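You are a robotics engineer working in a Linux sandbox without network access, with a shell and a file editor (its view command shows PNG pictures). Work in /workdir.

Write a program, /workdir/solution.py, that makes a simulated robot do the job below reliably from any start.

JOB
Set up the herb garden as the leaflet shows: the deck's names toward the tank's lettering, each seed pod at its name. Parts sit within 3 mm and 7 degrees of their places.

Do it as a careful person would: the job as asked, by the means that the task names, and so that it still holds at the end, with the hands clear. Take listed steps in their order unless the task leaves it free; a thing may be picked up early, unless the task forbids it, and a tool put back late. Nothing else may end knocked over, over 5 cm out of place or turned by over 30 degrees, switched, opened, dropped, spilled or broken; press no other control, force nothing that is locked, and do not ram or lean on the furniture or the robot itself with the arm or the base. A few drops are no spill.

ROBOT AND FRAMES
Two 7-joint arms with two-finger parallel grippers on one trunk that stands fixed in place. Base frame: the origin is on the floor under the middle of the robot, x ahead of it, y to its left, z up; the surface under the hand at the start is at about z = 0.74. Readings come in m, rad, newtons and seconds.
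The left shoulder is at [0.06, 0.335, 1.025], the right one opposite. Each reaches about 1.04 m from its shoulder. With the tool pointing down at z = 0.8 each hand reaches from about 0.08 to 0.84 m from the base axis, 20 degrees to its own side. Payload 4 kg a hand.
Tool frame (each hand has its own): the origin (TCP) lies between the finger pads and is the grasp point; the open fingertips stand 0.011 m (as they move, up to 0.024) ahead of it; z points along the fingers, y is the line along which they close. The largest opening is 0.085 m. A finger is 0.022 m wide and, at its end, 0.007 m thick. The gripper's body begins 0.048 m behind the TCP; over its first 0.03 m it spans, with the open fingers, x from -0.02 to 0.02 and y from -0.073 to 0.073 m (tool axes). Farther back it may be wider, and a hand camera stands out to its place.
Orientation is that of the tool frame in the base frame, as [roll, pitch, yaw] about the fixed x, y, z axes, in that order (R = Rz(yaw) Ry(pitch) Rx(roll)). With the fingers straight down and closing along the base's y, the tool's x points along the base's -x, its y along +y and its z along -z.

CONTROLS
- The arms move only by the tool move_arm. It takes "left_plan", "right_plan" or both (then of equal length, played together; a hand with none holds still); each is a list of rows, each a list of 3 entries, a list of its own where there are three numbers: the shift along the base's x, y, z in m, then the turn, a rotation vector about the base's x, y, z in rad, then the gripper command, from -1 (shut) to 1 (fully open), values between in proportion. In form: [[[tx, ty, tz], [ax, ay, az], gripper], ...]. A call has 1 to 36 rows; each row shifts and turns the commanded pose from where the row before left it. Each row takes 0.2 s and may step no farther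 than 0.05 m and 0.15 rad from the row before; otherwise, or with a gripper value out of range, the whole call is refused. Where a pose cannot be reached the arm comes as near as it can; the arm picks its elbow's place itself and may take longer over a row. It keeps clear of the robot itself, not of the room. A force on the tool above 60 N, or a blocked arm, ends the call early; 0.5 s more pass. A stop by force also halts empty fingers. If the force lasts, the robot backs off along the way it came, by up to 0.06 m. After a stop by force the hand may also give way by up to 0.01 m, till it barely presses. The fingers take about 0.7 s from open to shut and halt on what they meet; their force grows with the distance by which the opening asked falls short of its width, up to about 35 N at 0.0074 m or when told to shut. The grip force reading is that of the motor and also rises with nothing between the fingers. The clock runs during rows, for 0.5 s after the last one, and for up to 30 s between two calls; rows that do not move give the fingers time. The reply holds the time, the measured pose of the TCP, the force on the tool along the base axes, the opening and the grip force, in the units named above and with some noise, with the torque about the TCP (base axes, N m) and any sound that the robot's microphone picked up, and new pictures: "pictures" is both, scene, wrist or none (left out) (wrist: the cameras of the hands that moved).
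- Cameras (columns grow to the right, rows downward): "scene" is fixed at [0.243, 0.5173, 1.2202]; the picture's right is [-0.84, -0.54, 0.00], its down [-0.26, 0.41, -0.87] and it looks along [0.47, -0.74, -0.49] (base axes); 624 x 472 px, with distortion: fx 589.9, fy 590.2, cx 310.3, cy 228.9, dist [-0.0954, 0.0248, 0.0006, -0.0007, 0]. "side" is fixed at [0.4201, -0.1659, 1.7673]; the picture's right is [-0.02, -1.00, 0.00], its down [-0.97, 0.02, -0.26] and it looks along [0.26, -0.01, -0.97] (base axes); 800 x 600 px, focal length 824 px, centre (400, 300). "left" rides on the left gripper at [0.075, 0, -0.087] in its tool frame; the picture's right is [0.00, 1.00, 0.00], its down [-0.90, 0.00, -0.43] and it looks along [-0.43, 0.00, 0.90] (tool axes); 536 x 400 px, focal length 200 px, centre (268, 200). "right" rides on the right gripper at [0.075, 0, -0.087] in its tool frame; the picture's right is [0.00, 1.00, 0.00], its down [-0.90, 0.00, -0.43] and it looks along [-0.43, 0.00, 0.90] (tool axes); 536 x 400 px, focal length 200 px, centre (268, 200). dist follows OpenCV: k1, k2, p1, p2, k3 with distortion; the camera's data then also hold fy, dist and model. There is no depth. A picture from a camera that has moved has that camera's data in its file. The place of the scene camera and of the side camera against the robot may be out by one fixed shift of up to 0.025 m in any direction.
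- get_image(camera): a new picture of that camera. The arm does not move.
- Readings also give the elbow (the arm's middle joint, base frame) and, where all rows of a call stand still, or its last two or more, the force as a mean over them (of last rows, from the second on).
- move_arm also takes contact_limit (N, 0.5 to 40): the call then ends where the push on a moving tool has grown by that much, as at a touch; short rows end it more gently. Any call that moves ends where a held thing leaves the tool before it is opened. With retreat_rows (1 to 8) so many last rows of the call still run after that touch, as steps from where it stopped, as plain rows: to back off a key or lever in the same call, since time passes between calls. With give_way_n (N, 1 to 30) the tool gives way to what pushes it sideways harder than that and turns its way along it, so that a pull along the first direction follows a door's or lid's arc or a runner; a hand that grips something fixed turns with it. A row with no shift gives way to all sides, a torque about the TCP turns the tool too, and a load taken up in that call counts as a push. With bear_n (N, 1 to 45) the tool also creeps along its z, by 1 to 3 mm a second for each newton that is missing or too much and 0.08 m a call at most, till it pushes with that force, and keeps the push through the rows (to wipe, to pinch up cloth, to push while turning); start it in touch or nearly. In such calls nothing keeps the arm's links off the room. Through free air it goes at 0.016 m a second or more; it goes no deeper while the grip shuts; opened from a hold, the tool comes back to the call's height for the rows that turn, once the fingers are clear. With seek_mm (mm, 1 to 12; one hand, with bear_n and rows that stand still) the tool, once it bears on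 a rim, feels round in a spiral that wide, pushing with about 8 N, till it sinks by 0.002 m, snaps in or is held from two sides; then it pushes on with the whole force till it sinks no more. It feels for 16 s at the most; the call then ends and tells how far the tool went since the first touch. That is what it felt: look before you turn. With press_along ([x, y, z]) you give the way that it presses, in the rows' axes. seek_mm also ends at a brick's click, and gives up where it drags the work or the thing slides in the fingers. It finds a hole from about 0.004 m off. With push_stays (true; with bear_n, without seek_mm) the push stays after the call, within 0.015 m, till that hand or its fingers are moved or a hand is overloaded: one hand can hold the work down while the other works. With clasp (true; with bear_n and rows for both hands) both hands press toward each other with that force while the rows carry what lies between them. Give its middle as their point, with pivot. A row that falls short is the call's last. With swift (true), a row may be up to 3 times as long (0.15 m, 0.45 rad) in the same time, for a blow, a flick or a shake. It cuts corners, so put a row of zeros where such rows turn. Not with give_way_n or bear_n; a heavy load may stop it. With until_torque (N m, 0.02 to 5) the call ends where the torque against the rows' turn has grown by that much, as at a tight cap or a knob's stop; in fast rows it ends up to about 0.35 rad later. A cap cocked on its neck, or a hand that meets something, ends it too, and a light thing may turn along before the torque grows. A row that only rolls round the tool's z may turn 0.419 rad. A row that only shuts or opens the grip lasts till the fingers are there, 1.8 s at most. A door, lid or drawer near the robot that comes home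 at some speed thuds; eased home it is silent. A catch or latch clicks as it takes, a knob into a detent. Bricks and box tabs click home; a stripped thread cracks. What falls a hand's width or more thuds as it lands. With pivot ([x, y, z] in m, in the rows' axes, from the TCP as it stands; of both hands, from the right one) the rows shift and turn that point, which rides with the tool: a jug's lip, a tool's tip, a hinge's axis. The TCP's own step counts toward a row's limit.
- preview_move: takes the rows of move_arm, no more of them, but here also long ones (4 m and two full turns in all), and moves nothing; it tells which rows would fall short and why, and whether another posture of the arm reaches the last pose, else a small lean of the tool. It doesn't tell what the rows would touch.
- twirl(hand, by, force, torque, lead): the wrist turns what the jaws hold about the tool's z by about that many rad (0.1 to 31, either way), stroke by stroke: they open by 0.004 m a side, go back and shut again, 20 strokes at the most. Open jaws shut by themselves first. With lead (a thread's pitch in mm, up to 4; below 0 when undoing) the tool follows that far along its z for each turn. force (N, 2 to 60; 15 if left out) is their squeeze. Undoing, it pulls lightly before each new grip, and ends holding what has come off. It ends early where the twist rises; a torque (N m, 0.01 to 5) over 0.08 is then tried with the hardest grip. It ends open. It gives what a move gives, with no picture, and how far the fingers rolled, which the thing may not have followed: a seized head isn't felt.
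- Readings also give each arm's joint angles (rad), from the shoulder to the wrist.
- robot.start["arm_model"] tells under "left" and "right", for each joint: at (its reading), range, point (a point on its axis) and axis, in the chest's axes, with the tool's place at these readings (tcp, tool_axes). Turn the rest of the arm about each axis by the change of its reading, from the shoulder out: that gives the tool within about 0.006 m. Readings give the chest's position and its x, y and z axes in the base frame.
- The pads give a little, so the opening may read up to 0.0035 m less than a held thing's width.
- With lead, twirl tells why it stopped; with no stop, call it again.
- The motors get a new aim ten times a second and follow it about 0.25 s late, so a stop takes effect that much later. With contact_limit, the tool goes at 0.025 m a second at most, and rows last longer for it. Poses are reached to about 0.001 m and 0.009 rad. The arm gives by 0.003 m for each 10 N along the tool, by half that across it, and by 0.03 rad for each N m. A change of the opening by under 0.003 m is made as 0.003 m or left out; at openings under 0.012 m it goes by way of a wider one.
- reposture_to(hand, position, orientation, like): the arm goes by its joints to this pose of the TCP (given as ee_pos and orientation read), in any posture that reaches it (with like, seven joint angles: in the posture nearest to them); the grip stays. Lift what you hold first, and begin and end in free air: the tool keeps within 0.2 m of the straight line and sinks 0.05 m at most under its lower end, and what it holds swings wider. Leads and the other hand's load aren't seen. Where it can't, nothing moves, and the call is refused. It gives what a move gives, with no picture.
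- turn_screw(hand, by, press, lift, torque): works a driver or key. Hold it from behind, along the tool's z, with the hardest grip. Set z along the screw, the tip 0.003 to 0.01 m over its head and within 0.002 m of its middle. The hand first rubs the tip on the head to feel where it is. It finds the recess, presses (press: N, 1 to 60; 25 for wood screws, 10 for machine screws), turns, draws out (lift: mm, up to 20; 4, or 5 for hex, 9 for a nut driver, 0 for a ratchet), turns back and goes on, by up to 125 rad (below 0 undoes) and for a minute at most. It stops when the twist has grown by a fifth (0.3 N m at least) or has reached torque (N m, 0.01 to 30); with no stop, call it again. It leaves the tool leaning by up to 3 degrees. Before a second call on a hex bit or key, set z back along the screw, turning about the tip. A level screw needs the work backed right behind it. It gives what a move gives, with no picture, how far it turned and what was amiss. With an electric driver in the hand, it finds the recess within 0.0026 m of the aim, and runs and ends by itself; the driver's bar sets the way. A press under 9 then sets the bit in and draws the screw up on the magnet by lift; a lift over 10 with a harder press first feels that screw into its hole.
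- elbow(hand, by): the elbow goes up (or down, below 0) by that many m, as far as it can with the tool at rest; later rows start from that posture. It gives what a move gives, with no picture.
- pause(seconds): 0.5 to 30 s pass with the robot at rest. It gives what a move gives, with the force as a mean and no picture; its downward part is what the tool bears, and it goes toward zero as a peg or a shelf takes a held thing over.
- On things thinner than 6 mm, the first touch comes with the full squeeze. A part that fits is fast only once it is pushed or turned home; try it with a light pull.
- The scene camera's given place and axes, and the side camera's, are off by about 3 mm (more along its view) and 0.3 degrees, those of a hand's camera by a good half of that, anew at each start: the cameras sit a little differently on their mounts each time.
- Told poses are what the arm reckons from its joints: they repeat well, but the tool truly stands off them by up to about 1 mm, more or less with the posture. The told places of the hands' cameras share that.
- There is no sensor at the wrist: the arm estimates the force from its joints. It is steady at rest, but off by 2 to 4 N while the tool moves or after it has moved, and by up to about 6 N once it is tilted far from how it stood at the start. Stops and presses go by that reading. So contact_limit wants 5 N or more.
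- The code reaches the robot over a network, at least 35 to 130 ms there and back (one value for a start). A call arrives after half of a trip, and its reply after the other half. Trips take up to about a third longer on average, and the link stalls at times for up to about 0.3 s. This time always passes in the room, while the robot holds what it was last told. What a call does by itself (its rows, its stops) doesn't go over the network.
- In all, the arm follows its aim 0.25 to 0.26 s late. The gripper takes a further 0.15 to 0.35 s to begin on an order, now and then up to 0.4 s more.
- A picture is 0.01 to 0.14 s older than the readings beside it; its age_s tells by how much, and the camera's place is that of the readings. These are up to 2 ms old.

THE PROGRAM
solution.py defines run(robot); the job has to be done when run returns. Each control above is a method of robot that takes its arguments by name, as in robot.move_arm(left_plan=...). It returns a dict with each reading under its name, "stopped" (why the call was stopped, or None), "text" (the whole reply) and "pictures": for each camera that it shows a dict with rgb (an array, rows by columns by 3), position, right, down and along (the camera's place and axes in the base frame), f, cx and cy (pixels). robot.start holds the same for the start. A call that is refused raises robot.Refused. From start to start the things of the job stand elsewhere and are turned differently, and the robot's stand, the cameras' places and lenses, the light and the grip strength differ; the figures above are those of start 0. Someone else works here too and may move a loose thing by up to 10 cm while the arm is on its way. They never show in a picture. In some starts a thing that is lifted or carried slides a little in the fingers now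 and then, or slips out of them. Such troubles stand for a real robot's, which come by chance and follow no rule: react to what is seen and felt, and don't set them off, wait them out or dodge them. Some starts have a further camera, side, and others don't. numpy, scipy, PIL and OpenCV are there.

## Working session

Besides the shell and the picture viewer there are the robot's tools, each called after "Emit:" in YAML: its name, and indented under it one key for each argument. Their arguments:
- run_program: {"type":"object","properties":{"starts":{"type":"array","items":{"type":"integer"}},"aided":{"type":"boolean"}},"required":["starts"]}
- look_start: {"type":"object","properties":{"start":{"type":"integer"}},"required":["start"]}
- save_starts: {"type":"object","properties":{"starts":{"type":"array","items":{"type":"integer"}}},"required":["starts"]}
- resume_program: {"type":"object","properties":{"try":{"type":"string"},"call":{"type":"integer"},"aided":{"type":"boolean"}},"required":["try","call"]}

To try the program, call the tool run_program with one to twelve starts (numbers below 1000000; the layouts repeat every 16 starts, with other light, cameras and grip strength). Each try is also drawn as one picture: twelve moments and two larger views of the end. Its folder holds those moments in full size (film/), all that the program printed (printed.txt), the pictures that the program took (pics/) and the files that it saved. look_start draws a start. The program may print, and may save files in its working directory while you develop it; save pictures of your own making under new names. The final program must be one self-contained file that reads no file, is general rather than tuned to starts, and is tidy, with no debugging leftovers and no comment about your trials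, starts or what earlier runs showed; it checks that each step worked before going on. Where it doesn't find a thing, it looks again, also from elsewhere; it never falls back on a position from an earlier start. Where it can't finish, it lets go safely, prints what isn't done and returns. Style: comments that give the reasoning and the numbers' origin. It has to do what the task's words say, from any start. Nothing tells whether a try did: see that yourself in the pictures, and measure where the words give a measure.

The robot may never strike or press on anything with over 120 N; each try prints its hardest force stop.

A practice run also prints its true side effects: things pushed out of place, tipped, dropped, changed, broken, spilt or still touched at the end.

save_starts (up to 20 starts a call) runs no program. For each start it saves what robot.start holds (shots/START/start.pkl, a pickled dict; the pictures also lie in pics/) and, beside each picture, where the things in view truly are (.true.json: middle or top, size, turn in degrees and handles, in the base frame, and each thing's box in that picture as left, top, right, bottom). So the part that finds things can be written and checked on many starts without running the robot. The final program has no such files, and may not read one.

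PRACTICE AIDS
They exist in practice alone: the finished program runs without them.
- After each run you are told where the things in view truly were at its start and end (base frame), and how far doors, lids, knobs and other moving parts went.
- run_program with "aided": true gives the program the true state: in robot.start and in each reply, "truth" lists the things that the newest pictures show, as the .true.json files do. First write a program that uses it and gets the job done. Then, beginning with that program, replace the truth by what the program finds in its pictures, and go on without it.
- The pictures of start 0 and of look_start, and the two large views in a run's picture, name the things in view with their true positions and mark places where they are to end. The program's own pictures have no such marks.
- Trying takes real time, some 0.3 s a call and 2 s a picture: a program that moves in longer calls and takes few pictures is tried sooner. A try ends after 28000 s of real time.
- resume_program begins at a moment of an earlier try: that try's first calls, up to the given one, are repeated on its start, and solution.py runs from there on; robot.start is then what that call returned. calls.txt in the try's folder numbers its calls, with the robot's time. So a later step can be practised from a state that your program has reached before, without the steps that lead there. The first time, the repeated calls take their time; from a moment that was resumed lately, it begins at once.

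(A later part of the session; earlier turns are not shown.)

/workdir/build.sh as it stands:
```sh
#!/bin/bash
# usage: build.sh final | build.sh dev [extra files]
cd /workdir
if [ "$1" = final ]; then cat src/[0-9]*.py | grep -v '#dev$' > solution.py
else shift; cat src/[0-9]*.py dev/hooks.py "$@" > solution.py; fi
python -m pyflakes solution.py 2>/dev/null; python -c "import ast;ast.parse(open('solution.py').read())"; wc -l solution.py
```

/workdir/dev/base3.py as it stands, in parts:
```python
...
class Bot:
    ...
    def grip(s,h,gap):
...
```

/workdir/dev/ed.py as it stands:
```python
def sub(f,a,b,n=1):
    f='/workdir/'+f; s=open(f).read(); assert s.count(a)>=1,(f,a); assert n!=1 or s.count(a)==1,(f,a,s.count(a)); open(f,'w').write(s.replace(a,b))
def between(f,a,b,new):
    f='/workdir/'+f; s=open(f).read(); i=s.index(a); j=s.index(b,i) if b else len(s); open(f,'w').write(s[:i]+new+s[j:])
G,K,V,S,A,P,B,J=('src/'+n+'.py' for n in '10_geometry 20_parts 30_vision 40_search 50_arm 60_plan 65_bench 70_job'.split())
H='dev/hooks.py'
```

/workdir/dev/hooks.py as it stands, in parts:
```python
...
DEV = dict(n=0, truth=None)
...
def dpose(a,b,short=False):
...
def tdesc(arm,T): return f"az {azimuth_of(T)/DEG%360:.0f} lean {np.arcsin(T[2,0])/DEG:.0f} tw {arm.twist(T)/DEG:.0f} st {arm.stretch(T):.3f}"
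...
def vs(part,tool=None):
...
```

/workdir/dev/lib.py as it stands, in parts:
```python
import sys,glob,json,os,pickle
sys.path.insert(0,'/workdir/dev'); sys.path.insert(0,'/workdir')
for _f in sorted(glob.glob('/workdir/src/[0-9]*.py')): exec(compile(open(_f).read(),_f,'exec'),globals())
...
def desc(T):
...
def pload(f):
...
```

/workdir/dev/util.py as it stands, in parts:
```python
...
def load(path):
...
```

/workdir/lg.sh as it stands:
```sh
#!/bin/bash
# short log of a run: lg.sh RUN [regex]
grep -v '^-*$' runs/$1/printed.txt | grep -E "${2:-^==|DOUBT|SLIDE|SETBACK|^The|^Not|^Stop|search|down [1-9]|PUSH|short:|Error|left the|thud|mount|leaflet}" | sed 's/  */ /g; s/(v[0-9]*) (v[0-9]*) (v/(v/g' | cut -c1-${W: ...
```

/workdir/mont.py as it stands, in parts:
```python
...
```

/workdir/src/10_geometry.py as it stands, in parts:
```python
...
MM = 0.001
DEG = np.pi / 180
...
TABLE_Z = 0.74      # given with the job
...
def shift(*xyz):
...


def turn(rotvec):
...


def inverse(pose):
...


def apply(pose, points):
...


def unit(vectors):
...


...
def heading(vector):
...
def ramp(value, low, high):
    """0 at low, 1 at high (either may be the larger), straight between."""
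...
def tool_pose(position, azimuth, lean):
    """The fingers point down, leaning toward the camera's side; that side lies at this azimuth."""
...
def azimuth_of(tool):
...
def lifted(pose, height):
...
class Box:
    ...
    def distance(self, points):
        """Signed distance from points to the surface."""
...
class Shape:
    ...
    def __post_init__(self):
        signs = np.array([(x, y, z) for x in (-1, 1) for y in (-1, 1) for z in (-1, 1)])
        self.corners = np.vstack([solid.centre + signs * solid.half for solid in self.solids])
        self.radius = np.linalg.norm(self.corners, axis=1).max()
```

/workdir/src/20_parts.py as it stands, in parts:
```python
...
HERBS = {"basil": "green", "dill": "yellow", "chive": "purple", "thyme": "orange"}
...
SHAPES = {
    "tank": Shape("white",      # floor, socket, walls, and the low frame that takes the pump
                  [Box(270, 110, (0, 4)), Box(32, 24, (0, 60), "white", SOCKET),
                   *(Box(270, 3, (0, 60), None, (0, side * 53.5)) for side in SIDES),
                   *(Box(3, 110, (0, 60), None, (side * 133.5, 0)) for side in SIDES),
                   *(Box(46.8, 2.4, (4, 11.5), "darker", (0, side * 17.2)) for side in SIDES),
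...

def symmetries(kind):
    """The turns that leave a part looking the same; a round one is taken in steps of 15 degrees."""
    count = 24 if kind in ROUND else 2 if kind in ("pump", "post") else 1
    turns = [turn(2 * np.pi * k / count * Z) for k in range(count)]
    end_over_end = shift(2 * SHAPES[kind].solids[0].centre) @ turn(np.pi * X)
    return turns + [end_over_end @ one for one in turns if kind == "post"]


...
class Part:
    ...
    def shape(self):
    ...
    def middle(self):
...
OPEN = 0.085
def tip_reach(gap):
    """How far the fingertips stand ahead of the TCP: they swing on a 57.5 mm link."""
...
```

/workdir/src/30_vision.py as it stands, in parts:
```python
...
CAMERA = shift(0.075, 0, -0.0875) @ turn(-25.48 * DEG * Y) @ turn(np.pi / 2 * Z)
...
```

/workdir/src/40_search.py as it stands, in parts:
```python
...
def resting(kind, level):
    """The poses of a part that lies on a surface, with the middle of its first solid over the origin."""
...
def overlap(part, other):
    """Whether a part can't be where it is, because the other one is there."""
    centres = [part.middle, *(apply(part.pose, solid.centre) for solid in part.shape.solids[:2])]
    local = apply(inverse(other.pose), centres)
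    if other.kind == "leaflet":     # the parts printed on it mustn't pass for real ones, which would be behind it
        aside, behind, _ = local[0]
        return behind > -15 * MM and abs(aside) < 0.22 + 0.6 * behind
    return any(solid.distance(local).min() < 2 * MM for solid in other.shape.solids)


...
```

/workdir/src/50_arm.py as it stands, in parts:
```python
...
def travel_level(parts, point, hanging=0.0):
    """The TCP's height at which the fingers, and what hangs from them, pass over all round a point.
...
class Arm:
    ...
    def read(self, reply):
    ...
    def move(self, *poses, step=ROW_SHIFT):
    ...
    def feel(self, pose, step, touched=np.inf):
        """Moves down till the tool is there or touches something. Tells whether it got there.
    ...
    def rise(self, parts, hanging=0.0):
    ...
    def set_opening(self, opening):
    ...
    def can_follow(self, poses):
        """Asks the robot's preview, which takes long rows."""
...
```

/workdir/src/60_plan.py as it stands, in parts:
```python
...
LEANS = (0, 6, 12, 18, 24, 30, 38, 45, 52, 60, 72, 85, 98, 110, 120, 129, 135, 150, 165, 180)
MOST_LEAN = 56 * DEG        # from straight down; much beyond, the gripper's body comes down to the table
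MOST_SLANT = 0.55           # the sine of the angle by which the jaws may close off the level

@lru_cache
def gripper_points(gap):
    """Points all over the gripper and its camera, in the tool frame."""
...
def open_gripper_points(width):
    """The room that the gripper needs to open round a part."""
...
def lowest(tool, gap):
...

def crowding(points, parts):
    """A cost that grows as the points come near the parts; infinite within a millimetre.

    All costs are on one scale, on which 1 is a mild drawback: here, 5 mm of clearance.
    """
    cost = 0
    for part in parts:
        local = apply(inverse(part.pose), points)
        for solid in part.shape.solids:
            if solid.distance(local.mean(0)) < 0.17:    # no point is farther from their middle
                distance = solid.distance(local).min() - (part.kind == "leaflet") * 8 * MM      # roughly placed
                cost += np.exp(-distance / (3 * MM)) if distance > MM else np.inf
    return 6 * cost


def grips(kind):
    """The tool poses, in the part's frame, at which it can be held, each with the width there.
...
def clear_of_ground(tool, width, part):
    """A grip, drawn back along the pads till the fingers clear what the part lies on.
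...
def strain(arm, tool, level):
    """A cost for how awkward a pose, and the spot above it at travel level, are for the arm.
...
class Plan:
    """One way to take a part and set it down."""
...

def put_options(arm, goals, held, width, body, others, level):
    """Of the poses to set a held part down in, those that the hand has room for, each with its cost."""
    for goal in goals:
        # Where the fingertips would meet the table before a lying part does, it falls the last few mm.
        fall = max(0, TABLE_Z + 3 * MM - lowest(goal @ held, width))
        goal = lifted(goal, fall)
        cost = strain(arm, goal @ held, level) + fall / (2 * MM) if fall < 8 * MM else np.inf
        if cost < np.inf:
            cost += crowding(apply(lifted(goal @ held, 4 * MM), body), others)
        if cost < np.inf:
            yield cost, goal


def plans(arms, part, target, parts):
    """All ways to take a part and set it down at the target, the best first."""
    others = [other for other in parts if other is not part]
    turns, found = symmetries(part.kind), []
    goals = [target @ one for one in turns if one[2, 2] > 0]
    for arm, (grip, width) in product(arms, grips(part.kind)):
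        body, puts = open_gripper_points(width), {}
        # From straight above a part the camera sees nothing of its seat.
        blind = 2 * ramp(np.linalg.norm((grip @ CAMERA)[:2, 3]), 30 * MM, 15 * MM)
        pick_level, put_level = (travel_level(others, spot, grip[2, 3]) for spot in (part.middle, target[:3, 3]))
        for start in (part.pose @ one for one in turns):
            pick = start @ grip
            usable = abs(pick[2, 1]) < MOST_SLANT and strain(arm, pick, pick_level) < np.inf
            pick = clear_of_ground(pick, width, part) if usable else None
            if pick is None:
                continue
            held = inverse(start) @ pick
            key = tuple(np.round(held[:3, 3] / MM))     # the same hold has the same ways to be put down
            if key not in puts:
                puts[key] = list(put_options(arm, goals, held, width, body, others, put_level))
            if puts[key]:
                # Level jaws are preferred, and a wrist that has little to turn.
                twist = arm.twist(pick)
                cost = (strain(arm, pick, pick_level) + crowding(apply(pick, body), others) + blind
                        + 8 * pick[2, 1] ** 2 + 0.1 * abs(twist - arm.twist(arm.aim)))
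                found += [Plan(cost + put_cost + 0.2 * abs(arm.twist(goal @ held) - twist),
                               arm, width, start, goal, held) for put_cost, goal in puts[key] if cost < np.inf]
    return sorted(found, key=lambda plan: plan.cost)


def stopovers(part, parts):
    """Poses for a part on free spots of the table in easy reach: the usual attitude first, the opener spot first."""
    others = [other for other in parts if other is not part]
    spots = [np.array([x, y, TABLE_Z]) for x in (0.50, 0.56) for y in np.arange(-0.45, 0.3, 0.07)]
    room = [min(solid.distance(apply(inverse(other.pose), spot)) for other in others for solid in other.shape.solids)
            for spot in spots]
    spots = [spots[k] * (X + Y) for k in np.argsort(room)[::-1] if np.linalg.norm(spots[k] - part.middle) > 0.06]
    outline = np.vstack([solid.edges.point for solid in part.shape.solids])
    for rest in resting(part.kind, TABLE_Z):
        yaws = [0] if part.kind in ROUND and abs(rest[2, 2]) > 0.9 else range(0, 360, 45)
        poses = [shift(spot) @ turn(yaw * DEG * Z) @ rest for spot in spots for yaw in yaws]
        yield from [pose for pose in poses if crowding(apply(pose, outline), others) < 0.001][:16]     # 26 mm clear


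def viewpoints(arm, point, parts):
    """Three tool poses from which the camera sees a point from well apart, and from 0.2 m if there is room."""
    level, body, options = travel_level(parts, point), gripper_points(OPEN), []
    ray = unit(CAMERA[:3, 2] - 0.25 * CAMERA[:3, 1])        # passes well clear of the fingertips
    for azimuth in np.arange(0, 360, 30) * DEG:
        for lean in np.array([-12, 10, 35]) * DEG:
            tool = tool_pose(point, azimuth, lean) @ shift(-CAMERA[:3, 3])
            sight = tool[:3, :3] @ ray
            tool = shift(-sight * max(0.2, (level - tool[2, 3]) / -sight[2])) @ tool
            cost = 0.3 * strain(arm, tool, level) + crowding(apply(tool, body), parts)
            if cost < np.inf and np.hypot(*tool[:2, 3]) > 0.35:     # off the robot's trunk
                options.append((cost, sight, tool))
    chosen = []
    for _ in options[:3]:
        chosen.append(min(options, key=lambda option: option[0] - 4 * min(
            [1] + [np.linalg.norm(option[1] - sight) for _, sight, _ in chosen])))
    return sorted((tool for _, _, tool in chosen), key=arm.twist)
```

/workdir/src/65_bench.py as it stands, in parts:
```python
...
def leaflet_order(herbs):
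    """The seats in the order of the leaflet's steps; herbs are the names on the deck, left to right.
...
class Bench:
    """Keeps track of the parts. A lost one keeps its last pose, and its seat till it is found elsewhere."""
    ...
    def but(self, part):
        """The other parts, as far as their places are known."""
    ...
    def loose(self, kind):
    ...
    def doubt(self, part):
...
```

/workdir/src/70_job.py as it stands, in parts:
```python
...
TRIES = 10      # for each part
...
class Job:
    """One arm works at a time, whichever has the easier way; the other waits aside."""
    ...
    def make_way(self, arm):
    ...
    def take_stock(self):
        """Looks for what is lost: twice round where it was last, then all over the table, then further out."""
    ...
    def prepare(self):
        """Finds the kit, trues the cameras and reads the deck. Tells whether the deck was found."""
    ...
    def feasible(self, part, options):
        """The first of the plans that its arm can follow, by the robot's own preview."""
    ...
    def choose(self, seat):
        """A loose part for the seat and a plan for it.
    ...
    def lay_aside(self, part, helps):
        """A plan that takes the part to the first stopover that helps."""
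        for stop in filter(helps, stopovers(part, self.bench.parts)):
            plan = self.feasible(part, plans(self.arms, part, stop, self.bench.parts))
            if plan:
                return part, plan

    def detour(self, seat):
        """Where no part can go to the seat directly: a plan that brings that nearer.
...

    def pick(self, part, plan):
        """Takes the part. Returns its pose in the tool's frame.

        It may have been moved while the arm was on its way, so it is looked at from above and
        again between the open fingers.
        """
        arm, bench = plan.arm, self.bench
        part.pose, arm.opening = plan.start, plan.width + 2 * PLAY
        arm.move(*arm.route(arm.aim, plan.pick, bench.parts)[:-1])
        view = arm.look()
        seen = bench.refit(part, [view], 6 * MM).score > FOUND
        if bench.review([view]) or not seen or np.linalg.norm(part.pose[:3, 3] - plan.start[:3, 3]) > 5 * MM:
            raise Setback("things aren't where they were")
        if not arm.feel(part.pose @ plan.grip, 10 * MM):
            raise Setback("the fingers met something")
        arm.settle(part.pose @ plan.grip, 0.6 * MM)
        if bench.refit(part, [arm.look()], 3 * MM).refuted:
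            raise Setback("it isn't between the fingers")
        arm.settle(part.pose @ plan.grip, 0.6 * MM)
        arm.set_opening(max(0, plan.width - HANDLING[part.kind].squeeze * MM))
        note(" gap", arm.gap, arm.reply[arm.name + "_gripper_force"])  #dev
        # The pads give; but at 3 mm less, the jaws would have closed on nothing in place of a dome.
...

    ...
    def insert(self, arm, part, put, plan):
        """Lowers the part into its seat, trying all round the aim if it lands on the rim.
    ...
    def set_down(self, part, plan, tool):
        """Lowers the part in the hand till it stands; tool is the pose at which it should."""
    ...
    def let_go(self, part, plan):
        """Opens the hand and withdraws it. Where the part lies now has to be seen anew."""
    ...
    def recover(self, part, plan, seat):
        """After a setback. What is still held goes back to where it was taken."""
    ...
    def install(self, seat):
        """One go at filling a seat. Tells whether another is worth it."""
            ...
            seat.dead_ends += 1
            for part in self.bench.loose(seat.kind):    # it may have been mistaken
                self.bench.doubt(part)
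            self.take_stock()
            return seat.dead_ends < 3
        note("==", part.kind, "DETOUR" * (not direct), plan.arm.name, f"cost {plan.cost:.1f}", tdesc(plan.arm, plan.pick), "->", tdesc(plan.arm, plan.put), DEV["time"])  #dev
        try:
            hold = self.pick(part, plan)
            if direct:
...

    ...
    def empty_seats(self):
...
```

Emit:
run_program:
  starts: [201,315,325,361]
  aided: true

```text
start 201: the program ran to its end; ended at 131 s after 76 calls; force stops 0; side effects: none; picture: runs/029_start201/film.png
truly, at the start (base frame, m): garden tank middle [0.698, -0.134, 0.77], turned -90.0 degrees; water pump middle [0.535, 0.083, 0.763], turned -103.0 degrees; planting deck middle [0.532, -0.142, 0.754], turned -80.0 degrees; grow basket middle [0.659, 0.062, 0.759], turned -100.0 degrees; basil pod middle [0.452, -0.396, 0.764], turned -75.0 degrees; grow dome middle [0.603, -0.34, 0.758], turned -117.0 degrees; grow basket middle [0.667, 0.137, 0.759], turned -91.0 degrees; dill pod middle [0.526, -0.347, 0.764], turned -83.0 degrees; grow dome middle [0.62, -0.441, 0.758], turned -81.0 degrees; grow basket middle [0.718, 0.046, 0.759], turned -88.0 degrees; chive pod middle [0.448, -0.342, 0.764], turned -77.0 degrees; grow dome middle [0.72, -0.323, 0.758], turned -108.0 degrees; grow basket middle [0.779, 0.095, 0.759], turned -119.0 degrees; thyme pod middle [0.526, -0.449, 0.764], turned -89.0 degrees; grow dome middle [0.696, -0.44, 0.758], turned -73.0 degrees; lamp post middle [0.599, 0.141, 0.747], turned 1.0 degrees
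truly, at the end (base frame, m): garden tank middle [0.698, -0.134, 0.77], turned -90.0 degrees; water pump middle [0.685, -0.134, 0.767], turned -90.0 degrees; planting deck middle [0.532, -0.142, 0.754], turned -80.0 degrees; grow basket middle [0.659, 0.062, 0.759], turned -100.0 degrees; basil pod middle [0.452, -0.396, 0.764], turned -75.0 degrees; grow dome middle [0.603, -0.34, 0.758], turned -117.0 degrees; grow basket middle [0.667, 0.137, 0.759], turned -91.0 degrees; dill pod middle [0.526, -0.347, 0.764], turned -83.0 degrees; grow dome middle [0.62, -0.441, 0.758], turned -81.0 degrees; grow basket middle [0.718, 0.046, 0.759], turned -88.0 degrees; chive pod middle [0.448, -0.342, 0.764], turned -77.0 degrees; grow dome middle [0.72, -0.323, 0.758], turned -108.0 degrees; grow basket middle [0.779, 0.095, 0.759], turned -119.0 degrees; thyme pod middle [0.526, -0.449, 0.764], turned -89.0 degrees; grow dome middle [0.696, -0.44, 0.758], turned -73.0 degrees; lamp post middle [0.599, 0.141, 0.747], turned 1.0 degrees
eck, basket, basket, basket, basket, basil, dill, chive, thyme, dome, dome, dome, dome, post, hood

start 315: the program ran to its end; ended at 135 s after 76 calls; force stops 0; side effects: none; picture: runs/029_start315/film.png
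truly, at the start (base frame, m): garden tank middle [0.703, -0.171, 0.77], turned -97.0 degrees; water pump middle [0.505, 0.101, 0.763], turned -75.0 degrees; planting deck middle [0.505, -0.149, 0.754], turned -101.0 degrees; grow basket middle [0.673, 0.026, 0.759], turned -80.0 degrees; basil pod middle [0.527, -0.443, 0.764], turned -80.0 degrees; grow dome middle [0.613, -0.361, 0.758], turned -92.0 degrees; grow basket middle [0.652, 0.119, 0.759], turned -107.0 degrees; dill pod middle [0.562, -0.323, 0.764], turned -89.0 degrees; grow dome middle [0.621, -0.441, 0.758], turned -81.0 degrees; grow basket middle [0.785, 0.027, 0.759], turned -94.0 degrees; chive pod middle [0.492, -0.329, 0.764], turned -80.0 degrees; grow dome middle [0.73, -0.36, 0.758], turned -111.0 degrees; grow basket middle [0.756, 0.162, 0.759], turned -77.0 degrees; thyme pod middle [0.479, -0.4, 0.764], turned -108.0 degrees; grow dome middle [0.738, -0.474, 0.758], turned -122.0 degrees; lamp post middle [0.559, 0.099, 0.747], turned 6.0 degrees
truly, at the end (base frame, m): garden tank middle [0.703, -0.171, 0.77], turned -97.0 degrees; water pump middle [0.69, -0.169, 0.767], turned -97.0 degrees; planting deck middle [0.505, -0.149, 0.754], turned -101.0 degrees; grow basket middle [0.673, 0.026, 0.759], turned -80.0 degrees; basil pod middle [0.527, -0.443, 0.764], turned -80.0 degrees; grow dome middle [0.613, -0.361, 0.758], turned -92.0 degrees; grow basket middle [0.652, 0.119, 0.759], turned -107.0 degrees; dill pod middle [0.562, -0.323, 0.764], turned -89.0 degrees; grow dome middle [0.621, -0.441, 0.758], turned -81.0 degrees; grow basket middle [0.785, 0.027, 0.759], turned -94.0 degrees; chive pod middle [0.492, -0.329, 0.764], turned -80.0 degrees; grow dome middle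 [0.73, -0.36, 0.758], turned -111.0 degrees; grow basket middle [0.756, 0.162, 0.759], turned -77.0 degrees; thyme pod middle [0.479, -0.4, 0.764], turned -108.0 degrees; grow dome middle [0.738, -0.474, 0.758], turned -122.0 degrees; lamp post middle [0.559, 0.099, 0.747], turned 6.0 degrees
eck, basket, basket, basket, basket, basil, dill, chive, thyme, dome, dome, dome, dome, post, hood

start 325: the program ran to its end; ended at 135 s after 77 calls; force stops 0; side effects: none; picture: runs/029_start325/film.png
truly, at the start (base frame, m): garden tank middle [0.7, -0.168, 0.77], turned -97.0 degrees; water pump middle [0.466, 0.05, 0.763], turned -64.0 degrees; planting deck middle [0.5, -0.175, 0.754], turned -86.0 degrees; grow basket middle [0.647, 0.045, 0.759], turned -79.0 degrees; basil pod middle [0.466, -0.412, 0.764], turned -88.0 degrees; grow dome middle [0.61, -0.373, 0.758], turned -88.0 degrees; grow basket middle [0.797, 0.07, 0.759], turned -62.0 degrees; dill pod middle [0.54, -0.343, 0.764], turned -80.0 degrees; grow dome middle [0.578, -0.471, 0.758], turned -83.0 degrees; grow basket middle [0.714, 0.064, 0.759], turned -87.0 degrees; chive pod middle [0.439, -0.355, 0.764], turned -106.0 degrees; grow dome middle [0.773, -0.369, 0.758], turned -87.0 degrees; grow basket middle [0.646, 0.127, 0.759], turned -123.0 degrees; thyme pod middle [0.509, -0.437, 0.764], turned -90.0 degrees; grow dome middle [0.66, -0.445, 0.758], turned -83.0 degrees; lamp post middle [0.53, 0.088, 0.747], turned 7.0 degrees
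truly, at the end (base frame, m): garden tank middle [0.7, -0.168, 0.77], turned -97.0 degrees; water pump middle [0.688, -0.167, 0.767], turned -97.0 degrees; planting deck middle [0.5, -0.175, 0.754], turned -86.0 degrees; grow basket middle [0.647, 0.045, 0.759], turned -79.0 degrees; basil pod middle [0.466, -0.412, 0.764], turned -88.0 degrees; grow dome middle [0.61, -0.373, 0.758], turned -88.0 degrees; grow basket middle [0.797, 0.07, 0.759], turned -62.0 degrees; dill pod middle [0.54, -0.343, 0.764], turned -80.0 degrees; grow dome middle [0.578, -0.471, 0.758], turned -83.0 degrees; grow basket middle [0.714, 0.064, 0.759], turned -87.0 degrees; chive pod middle [0.439, -0.355, 0.764], turned -106.0 degrees; grow dome middle [0.773, -0.369, 0.758], turned -87.0 degrees; grow basket middle [0.646, 0.127, 0.759], turned -123.0 degrees; thyme pod middle [0.509, -0.437, 0.764], turned -90.0 degrees; grow dome middle [0.66, -0.445, 0.758], turned -83.0 degrees; lamp post middle [0.53, 0.088, 0.747], turned 7.0 degrees
eck, basket, basket, basket, basket, basil, dill, chive, thyme, dome, dome, dome, dome, post, hood

start 361: the program ran to its end; ended at 135 s after 77 calls; force stops 0; side effects: none; picture: runs/029_start361/film.png
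truly, at the start (base frame, m): garden tank middle [0.698, -0.134, 0.77], turned -90.0 degrees; water pump middle [0.535, 0.083, 0.763], turned -103.0 degrees; planting deck middle [0.532, -0.142, 0.754], turned -80.0 degrees; grow basket middle [0.659, 0.062, 0.759], turned -100.0 degrees; basil pod middle [0.452, -0.396, 0.764], turned -75.0 degrees; grow dome middle [0.603, -0.34, 0.758], turned -117.0 degrees; grow basket middle [0.667, 0.138, 0.759], turned -91.0 degrees; dill pod middle [0.526, -0.347, 0.764], turned -83.0 degrees; grow dome middle [0.62, -0.441, 0.758], turned -81.0 degrees; grow basket middle [0.718, 0.046, 0.759], turned -88.0 degrees; chive pod middle [0.448, -0.342, 0.764], turned -77.0 degrees; grow dome middle [0.72, -0.323, 0.758], turned -108.0 degrees; grow basket middle [0.779, 0.095, 0.759], turned -119.0 degrees; thyme pod middle [0.526, -0.449, 0.764], turned -89.0 degrees; grow dome middle [0.697, -0.44, 0.758], turned -73.0 degrees; lamp post middle [0.599, 0.142, 0.747], turned 1.0 degrees
truly, at the end (base frame, m): garden tank middle [0.698, -0.134, 0.77], turned -90.0 degrees; water pump middle [0.686, -0.134, 0.767], turned -90.0 degrees; planting deck middle [0.532, -0.142, 0.754], turned -80.0 degrees; grow basket middle [0.659, 0.062, 0.759], turned -100.0 degrees; basil pod middle [0.452, -0.396, 0.764], turned -75.0 degrees; grow dome middle [0.603, -0.34, 0.758], turned -117.0 degrees; grow basket middle [0.667, 0.138, 0.759], turned -91.0 degrees; dill pod middle [0.526, -0.347, 0.764], turned -83.0 degrees; grow dome middle [0.62, -0.441, 0.758], turned -81.0 degrees; grow basket middle [0.718, 0.046, 0.759], turned -88.0 degrees; chive pod middle [0.448, -0.342, 0.764], turned -77.0 degrees; grow dome middle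 [0.72, -0.323, 0.758], turned -108.0 degrees; grow basket middle [0.779, 0.095, 0.759], turned -119.0 degrees; thyme pod middle [0.526, -0.449, 0.764], turned -89.0 degrees; grow dome middle [0.697, -0.44, 0.758], turned -73.0 degrees; lamp post middle [0.599, 0.142, 0.747], turned 1.0 degrees
eck, basket, basket, basket, basket, basil, dill, chive, thyme, dome, dome, dome, dome, post, hood
```

```bash
cd /workdir && for s in 201 315 325 361; do echo == $s; W=260 ./lg.sh 029_start$s 'posture|REFUSED|PREPARED|^==|short|mount'; done
```

```text
== 201
posture right 7.7 [-0.494, 0.192, -0.363, 1.745, 0.075, 1.216, 0.115] None [-0.2 0.3 0. ][-0.1 -0. 0.2]
posture left 16.8 [-0.496, 0.19, -0.354, 1.749, 0.066, 1.211, 0.122] None [-0.4 -0.2 -0.1][-0.2 -0.2 -0. ]
 (v002) (v005) (v008) (v009) (v010)mount right [-1.2 0.9 -4.0 | -0.2 0.1 -0.0] 0.99 3 <[0.4 0.4 0.5] yaw -80.0/-80 tilt 0.0/0 z 0.74>
 (v013)mount left [-1.8 -1.6 -2.0 | 0.0 0.1 -0.0] 1.0 3 <[0.8 0.1 0.5] yaw -79.9/-80 tilt 0.0/0 z 0.74>
PREPARED 18 0
== pump right cost 1.0 az 347 lean 6 tw -70 st 0.618 -> az 0 lean 6 tw -33 st 0.628 90.0
 down 0 short 0 [-0.1 -0.1 0. ][0.2 0.1 0. ] <[-0.2 -0.3 -0.8] yaw -89.8/-90 tilt 0.1/0 z 0.744>
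== 315
posture right 7.7 [-0.496, 0.192, -0.361, 1.745, 0.072, 1.216, 0.113] None [-0.4 -0.1 0.3][-0. 0. -0.2]
posture left 15.9 [-0.506, 0.197, -0.375, 1.744, 0.08, 1.218, 0.108] None [ 0.4 0.5 -0.3][0.2 0.1 0.1]
 (v002) (v005) (v008) (v009) (v010)mount right [2.3 1.1 0.3 | -0.1 -0.2 0.1] 0.98 3 <[0.1 0.7 0.5] yaw -100.7/-101 tilt 0.0/0 z 0.74>
 (v013)mount left [0.9 0.2 1.0 | 0.0 0.0 -0.0] 1.0 3 <[1.1 0.7 0.5] yaw -100.6/-101 tilt 0.0/0 z 0.74>
PREPARED 18 0
== pump right cost 0.8 az 16 lean 6 tw -44 st 0.598 -> az 353 lean 6 tw -37 st 0.625 95.5
 down 0 short 0 [ 0.1 0.1 -0.1][ 0.1 -0. -0.1] <[-0.8 -0.1 -0.6] yaw -97.0/-97 tilt 0.2/0 z 0.744>
== 325
posture right 7.6 [-0.536, 0.197, -0.407, 1.744, 0.084, 1.218, 0.106] None [-0.4 -0.5 0.1][ 0. 0.1 -0. ]
posture left 15.8 [-0.522, 0.195, -0.391, 1.745, 0.079, 1.216, 0.108] None [-0.3 0.6 0.1][-0. -0. 0.1]
 (v002) (v005) (v008) (v009) (v010)mount right [-0.0 -0.4 -0.1 | -0.1 -0.2 0.0] 0.99 3 <[-0.1 0.4 0.5] yaw -86.6/-86 tilt 0.0/0 z 0.74>
 (v013)mount left [-0.5 0.6 2.6 | 0.1 -0.1 0.0] 0.99 3 <[ 0.2 -0.2 0.5] yaw -86.5/-86 tilt 0.0/0 z 0.74>
PREPARED 18 0
== pump right cost 0.8 az 25 lean 6 tw -33 st 0.531 -> az 353 lean 6 tw -38 st 0.622 93.3
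 down 0 short 0 [ 0.6 0.5 -0.1][ 0.1 0.1 -0.1] <[-1.1 0.4 -0.2] yaw -97.5/-97 tilt 0.0/0 z 0.744>
== 361
posture right 7.9 [-0.518, 0.197, -0.387, 1.742, 0.077, 1.22, 0.108] None [0.2 0. 0. ][ 0.1 0.1 -0.2]
posture left 16.2 [-0.538, 0.194, -0.408, 1.749, 0.082, 1.211, 0.106] None [-0.6 0.4 -0.2][-0. -0.2 0.1]
 (v002) (v005) (v008) (v009) (v010)mount right [-0.6 -1.5 1.7 | -0.1 0.0 -0.1] 0.98 3 <[-0.7 -0.5 0.5] yaw -79.8/-80 tilt 0.0/0 z 0.74>
 (v013)mount left [-1.4 -0.5 -1.0 | -0.2 0.1 0.0] 0.99 3 <[-0.1 0.2 0.5] yaw -80.0/-80 tilt 0.0/0 z 0.74>
PREPARED 18 0
== pump right cost 1.0 az 347 lean 6 tw -70 st 0.617 -> az 0 lean 6 tw -33 st 0.628 93.3
 down 0 short 0 [ 0.6 0.2 -0.1][-0. 0. -0.2] <[-1.6 -0.4 -0.2] yaw -89.7/-90 tilt 0.2/0 z 0.744>
```

```bash
cd /workdir && cat > /tmp/ed4.py <<'EOF'
import sys; sys.path.insert(0,'/workdir/dev')
from ed import *
sub(K,'''        self.radius = np.linalg.norm(self.corners, axis=1).max()
''','''        self.radius = np.linalg.norm(self.corners, axis=1).max()
''') if False else None
sub(G,'''        self.radius = np.linalg.norm(self.corners, axis=1).max()
''','''        self.radius = np.linalg.norm(self.corners, axis=1).max()
        self.points = np.vstack([solid.edges.point for solid in self.solids])
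''')
sub(P,'''def crowding(points, parts):
''','''def clearance(points, parts):
    """The least distance from the points to the parts."""
    return min(solid.distance(apply(inverse(part.pose), points)).min() for part in parts for solid in part.shape.solids)


def crowding(points, parts):
''')
sub(P,'''    room = [min(solid.distance(apply(inverse(other.pose), spot)) for other in others for solid in other.shape.solids)
            for spot in spots]
''','''    room = [clearance(spot, others) for spot in spots]
''')
sub(P,'''    outline = np.vstack([solid.edges.point for solid in part.shape.solids])
''','')
sub(P,'''        yield from [pose for pose in poses if crowding(apply(pose, outline), others) < 0.001][:16]     # 26 mm clear
''','''        yield from [pose for pose in poses if clearance(apply(pose, part.shape.points), others) > FINGER_ROOM][:16]
''')
sub(P,'''MOST_LEAN = 56''','''FINGER_ROOM = 26 * MM       # beside a part, for any grip: twice the play and the finger's thickness
MOST_LEAN = 56''')
sub(P,'''def viewpoints(''','''def shoves(arms, part, parts):
    """Ways to push a part toward the open with the shut fingers, the best first.

    Each is a cost, an arm, and the tool's poses before and after. A part that has rolled against
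    a wall leaves the fingers room only beside its middle, so they may stand up to 12 mm aside.
    """
    others = [other for other in parts if other is not part]
    points, body, found = apply(part.pose, part.shape.points), gripper_points(0), []
    level, room = travel_level(others, part.middle), clearance(points, others)
    for angle in np.arange(0, 360, 15) * DEG:
        way, aside = turn(angle * Z)[:3, :2].T
        stroke = 2 * FINGER_ROOM * way
        rooms = [clearance(points + share * stroke, others) for share in (0.2, 0.6, 1)]
        if min(rooms) < min(room, 0) - MM or (part.middle + stroke)[0] < 0.45:      # blocked, or off the table
            continue
        for azimuth, lean in product(np.arange(0, 360, 30) * DEG, np.array([15, 30, 45]) * DEG):
            tool = tool_pose(part.middle, azimuth, lean) @ shift(-tip_reach(0) * Z)
            tool = lifted(tool, TABLE_Z + 3 * MM - lowest(tool, 0))
            low = apply(tool, body)[apply(tool, body)[:, 2] < part.top + 5 * MM]
            tool = shift(way * ((points @ way).min() - (low @ way).max() - 4 * MM)) @ tool
            for arm, offset in product(arms, np.arange(-12, 13, 4) * MM):
                before, after = (shift(offset * aside + share * stroke) @ tool for share in (0, 1))
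                cost = max(strain(arm, before, level), strain(arm, after, level))
                if cost < np.inf and tool[:3, 2] @ way > -0.1:      # tips that trail would press it down
                    cost += sum(crowding(apply(pose, body), others) for pose in (before, after))
                    found.append((cost + (abs(offset) - min(rooms[-1], FINGER_ROOM)) / (4 * MM), arm, before, after))
    return sorted((shove for shove in found if shove[0] < np.inf), key=lambda shove: shove[0])


def viewpoints(''')
sub(J,'''    def pick(self, part, plan):
''','''    def shove(self, part):
        """The last resort for a part on the table that leaves no room for any grip. A touch ends the push."""
        bench = self.bench
        for _, arm, before, after in shoves(self.arms, part, bench.parts)[:20] if part.bottom < TABLE_Z + 3 * MM else ():
            self.make_way(arm)
            route = arm.route(arm.aim, before, bench.parts)
            if arm.can_follow(route + [after]):
                note("== SHOVE", part.kind, arm.name, f"cost {_:.1f}", desc(part.pose), tdesc(arm, before), dpose(before, after), DEV["time"])  #dev
                with suppress(Setback):
                    arm.opening = 0
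                    arm.move(*route[:-1])
                    if arm.feel(before, 5 * MM):
                        arm.feel(after, 4 * MM)
                        part.pose = shift(arm.pose[:2, 3] - before[:2, 3], 0) @ part.pose
                        arm.move(shift(0.1 * (before - after)[:3, 3]) @ arm.aim)
                arm.rise(bench.parts)
                arm.set_opening(OPEN)
                return

    def pick(self, part, plan):
''')
sub(J,'''            for part in self.bench.loose(seat.kind):    # it may have been mistaken
                self.bench.doubt(part)
            self.take_stock()
            return seat.dead_ends < 3
''','''            for part in self.bench.loose(seat.kind):
                if seat.dead_ends > 1:      # the first time, it may only have been mistaken
                    self.shove(part)
                self.bench.doubt(part)
            self.take_stock()
            return seat.dead_ends < TRIES
''')
EOF
python /tmp/ed4.py; cat > dev/e7.py <<'EOF'
import sys,time; sys.path.insert(0,'/workdir/dev')
from lib import *
def note(*a): pass
class FA(Arm):
    def __init__(s,name):
        s.name=name; s.side=1 if name=='left' else -1; s.shoulder=np.array([0.06,0.335*s.side,1.025]); s.aim=tool_pose((0.42,0.4*s.side,1.02),0,0)
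job=Job.__new__(Job); job.right,job.left=job.arms=FA('right'),FA('left'); job.feasible=lambda part,options: options[0] if options else None
d=pickle.load(open('runs/023_start207/v060.pkl','rb'))
base=[Part(*p) for p in d['parts'] if p[0] in('tank','deck','leaflet')]
tank=[p for p in base if p.kind=='tank'][0]; leaf=[p for p in base if p.kind=='leaflet'][0]
def against(kind,rest,yaw,start,way):
    pose=shift(*start,0)@turn(yaw*DEG*Z)@rest
    for k in range(600):
        if clearance(apply(pose,SHAPES[kind].points),base)<0.4*MM: break
        pose=shift(*(np.array(way)*0.0004),0)@pose
    return Part(kind,pose)
def solvable(part):
    b=job.bench=Bench(); b.lost=[]; b.parts=base+[part]; b.seats=leaflet_order(list(HERBS))
    for s in b.seats:
        if s.kind in('tank','deck'): s.part=[p for p in base if p.kind==s.kind][0]
    if part.kind!='basket':
        for s in b.seats:
            if s.kind=='basket': s.part=Part('basket',s.pose); b.parts.append(s.part)
    seat=[s for s in b.seats if s.kind==part.kind][-1]
    return 'direct' if job.choose(seat) else 'detour' if job.detour(seat) else None
cases=[('dome',Part('dome',shift(0.888,-0.476,0)@resting('dome',TABLE_Z)[2]))]
for kind in('thyme','basket','dome'):
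    for name,start,way,wall in(('front',(0.55,-0.2),(1,0),90),('end',(0.68,-0.36),(0,1),0),('leaflet',(0.80,-0.38),(1,0),94)):
        for a,yaw in((1,wall+90),(1,wall+60),(2,0)):
            cases.append((f'{kind} {name} att{a} yaw{yaw-wall}',against(kind,resting(kind,TABLE_Z)[a],yaw,start,way)))
for name,part in cases:
    t=time.time(); r=solvable(part); t1=time.time()-t; line=f'{name:30s} {r} {t1:.0f}s'
    if not r:
        t=time.time(); S=shoves(job.arms,part,job.bench.parts); line+=f' shoves {len(S)} {time.time()-t:.0f}s'
        if S:
            c,arm,b,a=S[0]; line+=f' cost {c:.1f} way {heading((a-b)[:3,3])/DEG:.0f} az {azimuth_of(b)/DEG%360:.0f} lean {np.arcsin(b[2,0])/DEG:.0f} then {solvable(Part(part.kind,shift(0.9*(a-b)[:3,3])@part.pose))}'
    print(line,flush=True)
EOF
timeout 560 python dev/e7.py
```

```text
dome                           None 46s shoves 219 2s cost -5.0 way -30 az 360 lean 30 then detour
thyme front att1 yaw90         None 71s shoves 50 8s cost 2.7 way -90 az 0 lean 15 then None
thyme front att1 yaw60         None 56s shoves 110 9s cost -0.1 way -105 az 0 lean 15 then detour
thyme front att2 yaw-90        None 62s shoves 35 8s cost 3.1 way -90 az 0 lean 15 then None
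thyme end att1 yaw90           None 42s shoves 22 7s cost 3.2 way 0 az 90 lean 15 then None
```

```bash
cd /workdir && cat > /tmp/ed5.py <<'EOF'
import sys; sys.path.insert(0,'/workdir/dev')
from ed import *
between(P,'def plans(arms, part, target, parts):','def stopovers','''def pick_options(arms, part, others):
    """The ways to take a part as it lies, each as cost, arm, width, the part's twin pose and the tool's pose on it."""
    for arm, (grip, width) in product(arms, grips(part.kind)):
        body, level = open_gripper_points(width), travel_level(others, part.middle, grip[2, 3])
        # From straight above a part the camera sees nothing of its seat.
        blind = 2 * ramp(np.linalg.norm((grip @ CAMERA)[:2, 3]), 30 * MM, 15 * MM)
        for start in (part.pose @ one for one in symmetries(part.kind)):
            pick = start @ grip
            usable = abs(pick[2, 1]) < MOST_SLANT and strain(arm, pick, level) < np.inf
            pick = clear_of_ground(pick, width, part) if usable else None
            if pick is not None:
                # Level jaws are preferred, and a wrist that has little to turn.
                cost = (strain(arm, pick, level) + crowding(apply(pick, body), others) + blind
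                        + 8 * pick[2, 1] ** 2 + 0.1 * abs(arm.twist(pick) - arm.twist(arm.aim)))
                if cost < np.inf:
                    yield cost, arm, width, start, inverse(start) @ pick


def plans(arms, part, target, parts):
    """All ways to take a part and set it down at the target, the best first."""
    others, puts, found = [other for other in parts if other is not part], {}, []
    goals = [target @ one for one in symmetries(part.kind) if one[2, 2] > 0]
    for cost, arm, width, start, grip in pick_options(arms, part, others):
        hold = (arm, width, *np.round(grip[:3].ravel(), 3))     # the same hold has the same ways to be put down
        if hold not in puts:
            puts[hold] = list(put_options(arm, goals, grip, width, others))
        twist = arm.twist(start @ grip)
        found += [Plan(cost + put_cost + 0.2 * abs(arm.twist(goal @ grip) - twist), arm, width, start, goal, grip)
                  for put_cost, goal in puts[hold]]
    return sorted(found, key=lambda plan: plan.cost)


''')
between(P,'def put_options(','def pick_options','''def put_options(arm, goals, grip, width, others):
    """Of the poses to set a held part down in, those that the hand has room for, each with its cost."""
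    body, level = open_gripper_points(width), travel_level(others, goals[0][:3, 3], grip[2, 3])
    for goal in goals:
        # Where the fingertips would meet the table before a lying part does, it falls the last few mm.
        fall = max(0, TABLE_Z + 3 * MM - lowest(goal @ grip, width))
        goal = lifted(goal, fall)
        cost = strain(arm, goal @ grip, level) + fall / (2 * MM) if fall < 8 * MM else np.inf
        if cost < np.inf:
            cost += crowding(apply(lifted(goal @ grip, 4 * MM), body), others)
        if cost < np.inf:
            yield cost, goal


''')
sub(K,'''def symmetries(kind):''','''@lru_cache
def symmetries(kind):''')
sub(J,'''        for stop in filter(helps, stopovers(part, self.bench.parts)):
            plan = self.feasible(part, plans(self.arms, part, stop, self.bench.parts))
''','''        parts = self.bench.parts
        if not any(pick_options(self.arms, part, [other for other in parts if other is not part])):
            return None
        for stop in filter(helps, stopovers(part, parts)):
            plan = self.feasible(part, plans(self.arms, part, stop, parts))
''')
sub(P,'''        rooms = [clearance(points + share * stroke, others) for share in (0.2, 0.6, 1)]
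        if min(rooms) < min(room, 0) - MM or (part.middle + stroke)[0] < 0.45:      # blocked, or off the table
            continue
''','''        rooms = [clearance(points + share * stroke, others) for share in (0.2, 0.6, 1, 2, 3)]
        if min(rooms[:3]) < min(room, 0) - MM or (part.middle + stroke)[0] < 0.45:      # blocked, or off the table
            continue
        gain = np.clip(rooms[2:], 0, FINGER_ROOM).mean()    # along a wall it may take three strokes to its end
''')
sub(P,'(abs(offset) - min(rooms[-1], FINGER_ROOM)) / (4 * MM)','(abs(offset) - gain) / (4 * MM)')
EOF
python /tmp/ed5.py; cat > dev/e8.py <<'EOF'
# old against new plans(): the same best plans?
import sys,time; sys.path.insert(0,'/workdir/dev')
from lib import *
def note(*a): pass
class FA(Arm):
    def __init__(s,name):
        s.name=name; s.side=1 if name=='left' else -1; s.shoulder=np.array([0.06,0.335*s.side,1.025]); s.aim=tool_pose((0.42,0.4*s.side,1.02),0,0)
arms=FA('right'),FA('left')
old=dict(globals()); exec(open('src_before_tidy/60_plan.py').read(),old)
for run,ns in(('023_start207',(14,19,34,60,88,110,119)),):
  for n in ns:
    d=pload(f'runs/{run}/v{n:03d}.pkl'); parts=[Part(*p) for p in d['parts']]
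    seats=leaflet_order(list(HERBS))
    for s,(k,p) in zip(seats,d['seats']):
        if p is not None: s.part=min((q for q in parts+[Part(*l) for l in d['lost']] if q.kind==k),key=lambda q:np.abs(q.pose-p).sum())
    seat=[s for s in seats if not s.part][0]; part=[p for p in parts if p.kind==seat.kind and not any(s.part is p for s in seats)][0]
    for att in range(len(resting(part.kind,TABLE_Z))):
        p2=part if att==0 else Part(part.kind,shift(0.5,-0.1,0)@turn(0.5*Z)@resting(part.kind,TABLE_Z)[att]); ps=[p2 if p is part else p for p in parts]
        t=time.time(); a=old['plans'](arms,p2,seat.pose,ps); t1=time.time(); b=plans(arms,p2,seat.pose,ps)
        print(seat.kind,att,len(a),len(b),[round(x[0].cost,2) for x in(a,b) if x],f'{t1-t:.1f} {time.time()-t1:.1f}',flush=True)
EOF
(timeout 500 python dev/e8.py > /tmp/e8.txt 2>&1 &) ; timeout 560 python dev/e7.py; cat /tmp/e8.txt
```

```text
dome                           None 0s shoves 219 2s cost -5.0 way -30 az 360 lean 30 then detour
thyme front att1 yaw90         None 1s shoves 50 8s cost -0.3 way -90 az 0 lean 15 then None
thyme front att1 yaw60         None 1s shoves 110 9s cost -2.8 way -90 az 0 lean 15 then None
thyme front att2 yaw-90        None 3s shoves 35 8s cost -0.0 way -90 az 0 lean 15 then None
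thyme end att1 yaw90           None 0s shoves 22 7s cost 0.7 way 0 az 90 lean 15 then None
thyme end att1 yaw60           detour 30s
thyme end att2 yaw0            None 2s shoves 23 7s cost -0.3 way 0 az 90 lean 15 then None
thyme leaflet att1 yaw90       None 0s shoves 41 2s cost 0.9 way -90 az 360 lean 45 then None
thyme leaflet att1 yaw60       None 0s shoves 154 3s cost -1.4 way -90 az 360 lean 30 then None
thyme leaflet att2 yaw-94      None 0s shoves 15 2s cost 2.0 way -60 az 30 lean 45 then None
basket front att1 yaw90        None 1s shoves 91 5s cost -2.1 way -90 az 0 lean 15 then None
basket front att1 yaw60        None 1s shoves 125 5s cost -3.6 way -90 az 0 lean 15 then None
basket front att2 yaw-90       detour 29s
basket end att1 yaw90          None 0s shoves 53 4s cost -1.8 way 0 az 90 lean 30 then None
basket end att1 yaw60          detour 22s
basket end att2 yaw0           detour 28s
basket leaflet att1 yaw90      None 0s shoves 110 2s cost -2.0 way 30 az 300 lean 45 then None
basket leaflet att1 yaw60      None 0s shoves 188 2s cost -2.3 way 30 az 300 lean 45 then None
basket leaflet att2 yaw-94     None 0s shoves 111 2s cost -1.9 way 30 az 300 lean 45 then None
dome front att1 yaw90          None 1s shoves 116 9s cost -2.2 way -90 az 0 lean 15 then None
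dome front att1 yaw60          None 1s shoves 106 10s cost -2.1 way -90 az 360 lean 30 then None
dome front att2 yaw-90         detour 46s
dome end att1 yaw90            None 1s shoves 58 7s cost -2.4 way 0 az 90 lean 15 then None
dome end att1 yaw60            None 1s shoves 86 7s cost -3.3 way -165 az 90 lean 15 then detour
dome end att2 yaw0             detour 42s
dome leaflet att1 yaw90        None 0s shoves 160 3s cost -2.3 way 30 az 300 lean 45 then None
dome leaflet att1 yaw60        None 0s shoves 161 3s cost -2.3 way 30 az 300 lean 45 then None
dome leaflet att2 yaw-94       detour 31s
pump 0 86 86 [np.float64(0.82), np.float64(0.82)] 0.6 0.7
pump 1 0 0 [] 0.1 0.1
pump 2 0 0 [] 0.1 0.2
pump 3 0 0 [] 0.1 0.2
deck 0 30 30 [np.float64(0.09), np.float64(0.09)] 0.3 0.3
basket 0 3644 3644 [np.float64(2.75), np.float64(2.75)] 2.4 2.4
basket 1 310 310 [np.float64(5.95), np.float64(5.95)] 1.5 1.3
basket 2 0 0 [] 0.1 1.3
dill 0 0 0 [] 3.3 1.7
dill 1 93 93 [np.float64(6.87), np.float64(6.87)] 0.9 0.8
dill 2 0 0 [] 0.2 1.4
dome 0 3699 3699 [np.float64(0.52), np.float64(0.52)] 2.4 2.4
dome 1 173 173 [np.float64(5.3), np.float64(5.3)] 1.4 1.8
dome 2 0 0 [] 0.2 1.5
Traceback (most recent call last):
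  File "/workdir/dev/e8.py", line 12, in <module>
    d=pload(f'runs/{run}/v{n:03d}.pkl'); parts=[Part(*p) for p in d['parts']]
  File "/workdir/dev/lib.py", line 32, in pload
    d=pickle.load(open(f,'rb')); d['rgb']=cv2.imdecode(d['rgb'],1); return d
                  ~~~~^^^^^^^^
FileNotFoundError: [Errno 2] No such file or directory: 'runs/023_start207/v110.pkl'
```

```bash
cd /workdir && cat > /tmp/ed6.py <<'EOF'
import sys; sys.path.insert(0,'/workdir/dev')
from ed import *
between(P,'    level, room = travel_level(others, part.middle), clearance(points, others)','        for azimuth, lean in product(np.arange(0, 360, 30)','''    level, shares = travel_level(others, part.middle), np.linspace(0, 3, 16)    # three strokes lead off the tank
    for angle in np.arange(0, 360, 15) * DEG:
        way, aside = turn(angle * Z)[:3, :2].T
        stroke = 2 * FINGER_ROOM * way
        rooms = np.array([min(clearance(part.middle + share * stroke, others), 2 * FINGER_ROOM) for share in shares])
        rooms *= np.cumprod(rooms > min(rooms[0], FINGER_ROOM) - 2 * MM)
        if not rooms[shares <= 1].all() or (part.middle + stroke)[0] < 0.45:    # blocked, or near the table's edge
            continue
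''')
sub(P,'(abs(offset) - gain) / (4 * MM)','(abs(offset) - rooms.mean()) / (4 * MM)')
sub(S,'return behind > -15 * MM and','return behind > -8 * MM and')
EOF
python /tmp/ed6.py; cat > dev/wall.py <<'EOF'

def _wall_case(self, kind, att, where):
    bench=self.bench; tank=bench.seats[0].part
    part=max(bench.loose(kind),key=lambda p:-p.middle[0]) ; others=bench.but(part)
    leaf=next(p for p in bench.parts if p.kind=='leaflet')
    if where=='front': foot,n=apply(tank.pose,(0.06*DEV.setdefault('sg',1),-0.055,0)),-tank.pose[:3,1]; DEV['sg']*=-1
    if where=='leaflet': foot,n=apply(leaf.pose,(0.15,0,0)),unit(-leaf.pose[:3,1]*(X+Y))
    stop=None
    for d in (0.045,0.055,0.07):
        for flip in (0,180):
            pose=shift((foot+n*d)[:2],0)@turn((heading(n)+flip*DEG)*Z)@resting(kind,TABLE_Z)[att]
            plan=self.feasible(part,plans(self.arms,part,pose,bench.parts))
            if plan: break
        if plan: break
    if not plan: note("WALL no plan",kind,where); return
    arm=plan.arm
    try:
        hold=self.pick(part,plan); self.set_down(part,plan,plan.goal@inverse(hold)); self.let_go(part,plan)
    except Setback as e:
        note("WALL setback",e); self.recover(part,plan,bench.seats[-1]) if False else self.let_go(part,plan)
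    self.take_stock()
    dist=(part.middle-foot)@n; r=part.shape.solids[0].half[0]
    t=tool_pose(part.middle+n*0.04,heading(-n),(40 if where=='leaflet' else 25)*DEG)@shift(-tip_reach(0)*Z); t=lifted(t,TABLE_Z+4*MM-lowest(t,0))
    arm.opening=0; arm.move(*arm.route(arm.aim,t,bench.parts))
    end=shift(-n*(0.04+dist-2*r-0.008+(0.004 if where=='leaflet' else 0)))@t
    arm.feel(end,1.2*MM); arm.move(shift(n*0.02)@arm.aim,step=5*MM); arm.rise(bench.parts); arm.set_opening(OPEN)
    part.pose=shift(-n*(dist-r))@part.pose; bench.doubt(part); self.take_stock()
    for k in range(6):
        if part in bench.lost: note("WALL lost",kind); return
        others=bench.but(part); ok=any(pick_options(self.arms,part,others))
        note("WALL",kind,where,k,desc(part.pose),f"room {clearance(apply(part.pose,part.shape.points),others)*1000:.1f}","GRIP" if ok else "none",vs(part))
        if ok:
            f=self.lay_aside(part,lambda s:s[2,2]>part.pose[2,2]-0.3)
            if f:
                plan=f[1]
                try:
                    hold=self.pick(part,plan); self.set_down(part,plan,plan.goal@inverse(hold)); self.let_go(part,plan); self.take_stock(); note("WALL freed",kind); return
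                except Setback as e:
                    note("WALL setback",e); self.let_go(part,plan); self.take_stock(); continue
        self.shove(part); bench.doubt(part); self.take_stock()
def _asm(self):
    self.prepare()
    while self.empty_seats()[0].kind!='basket': self.install(self.empty_seats()[0])
    cases=[[('thyme',1,'front'),('dome',1,'front'),('dome',1,'leaflet')],[('basket',1,'front'),('dill',0,'front'),('thyme',1,'leaflet')]]
    for c in cases[int(self.left.robot.start['left_ee_pos'][0]>0.47)]:
        try: _wall_case(self,*c)
        except Setback as e: note("WALL aborted",e)
Job.assemble=_asm
EOF
./build.sh dev dev/wall.py
```

```text
1906 solution.py
```

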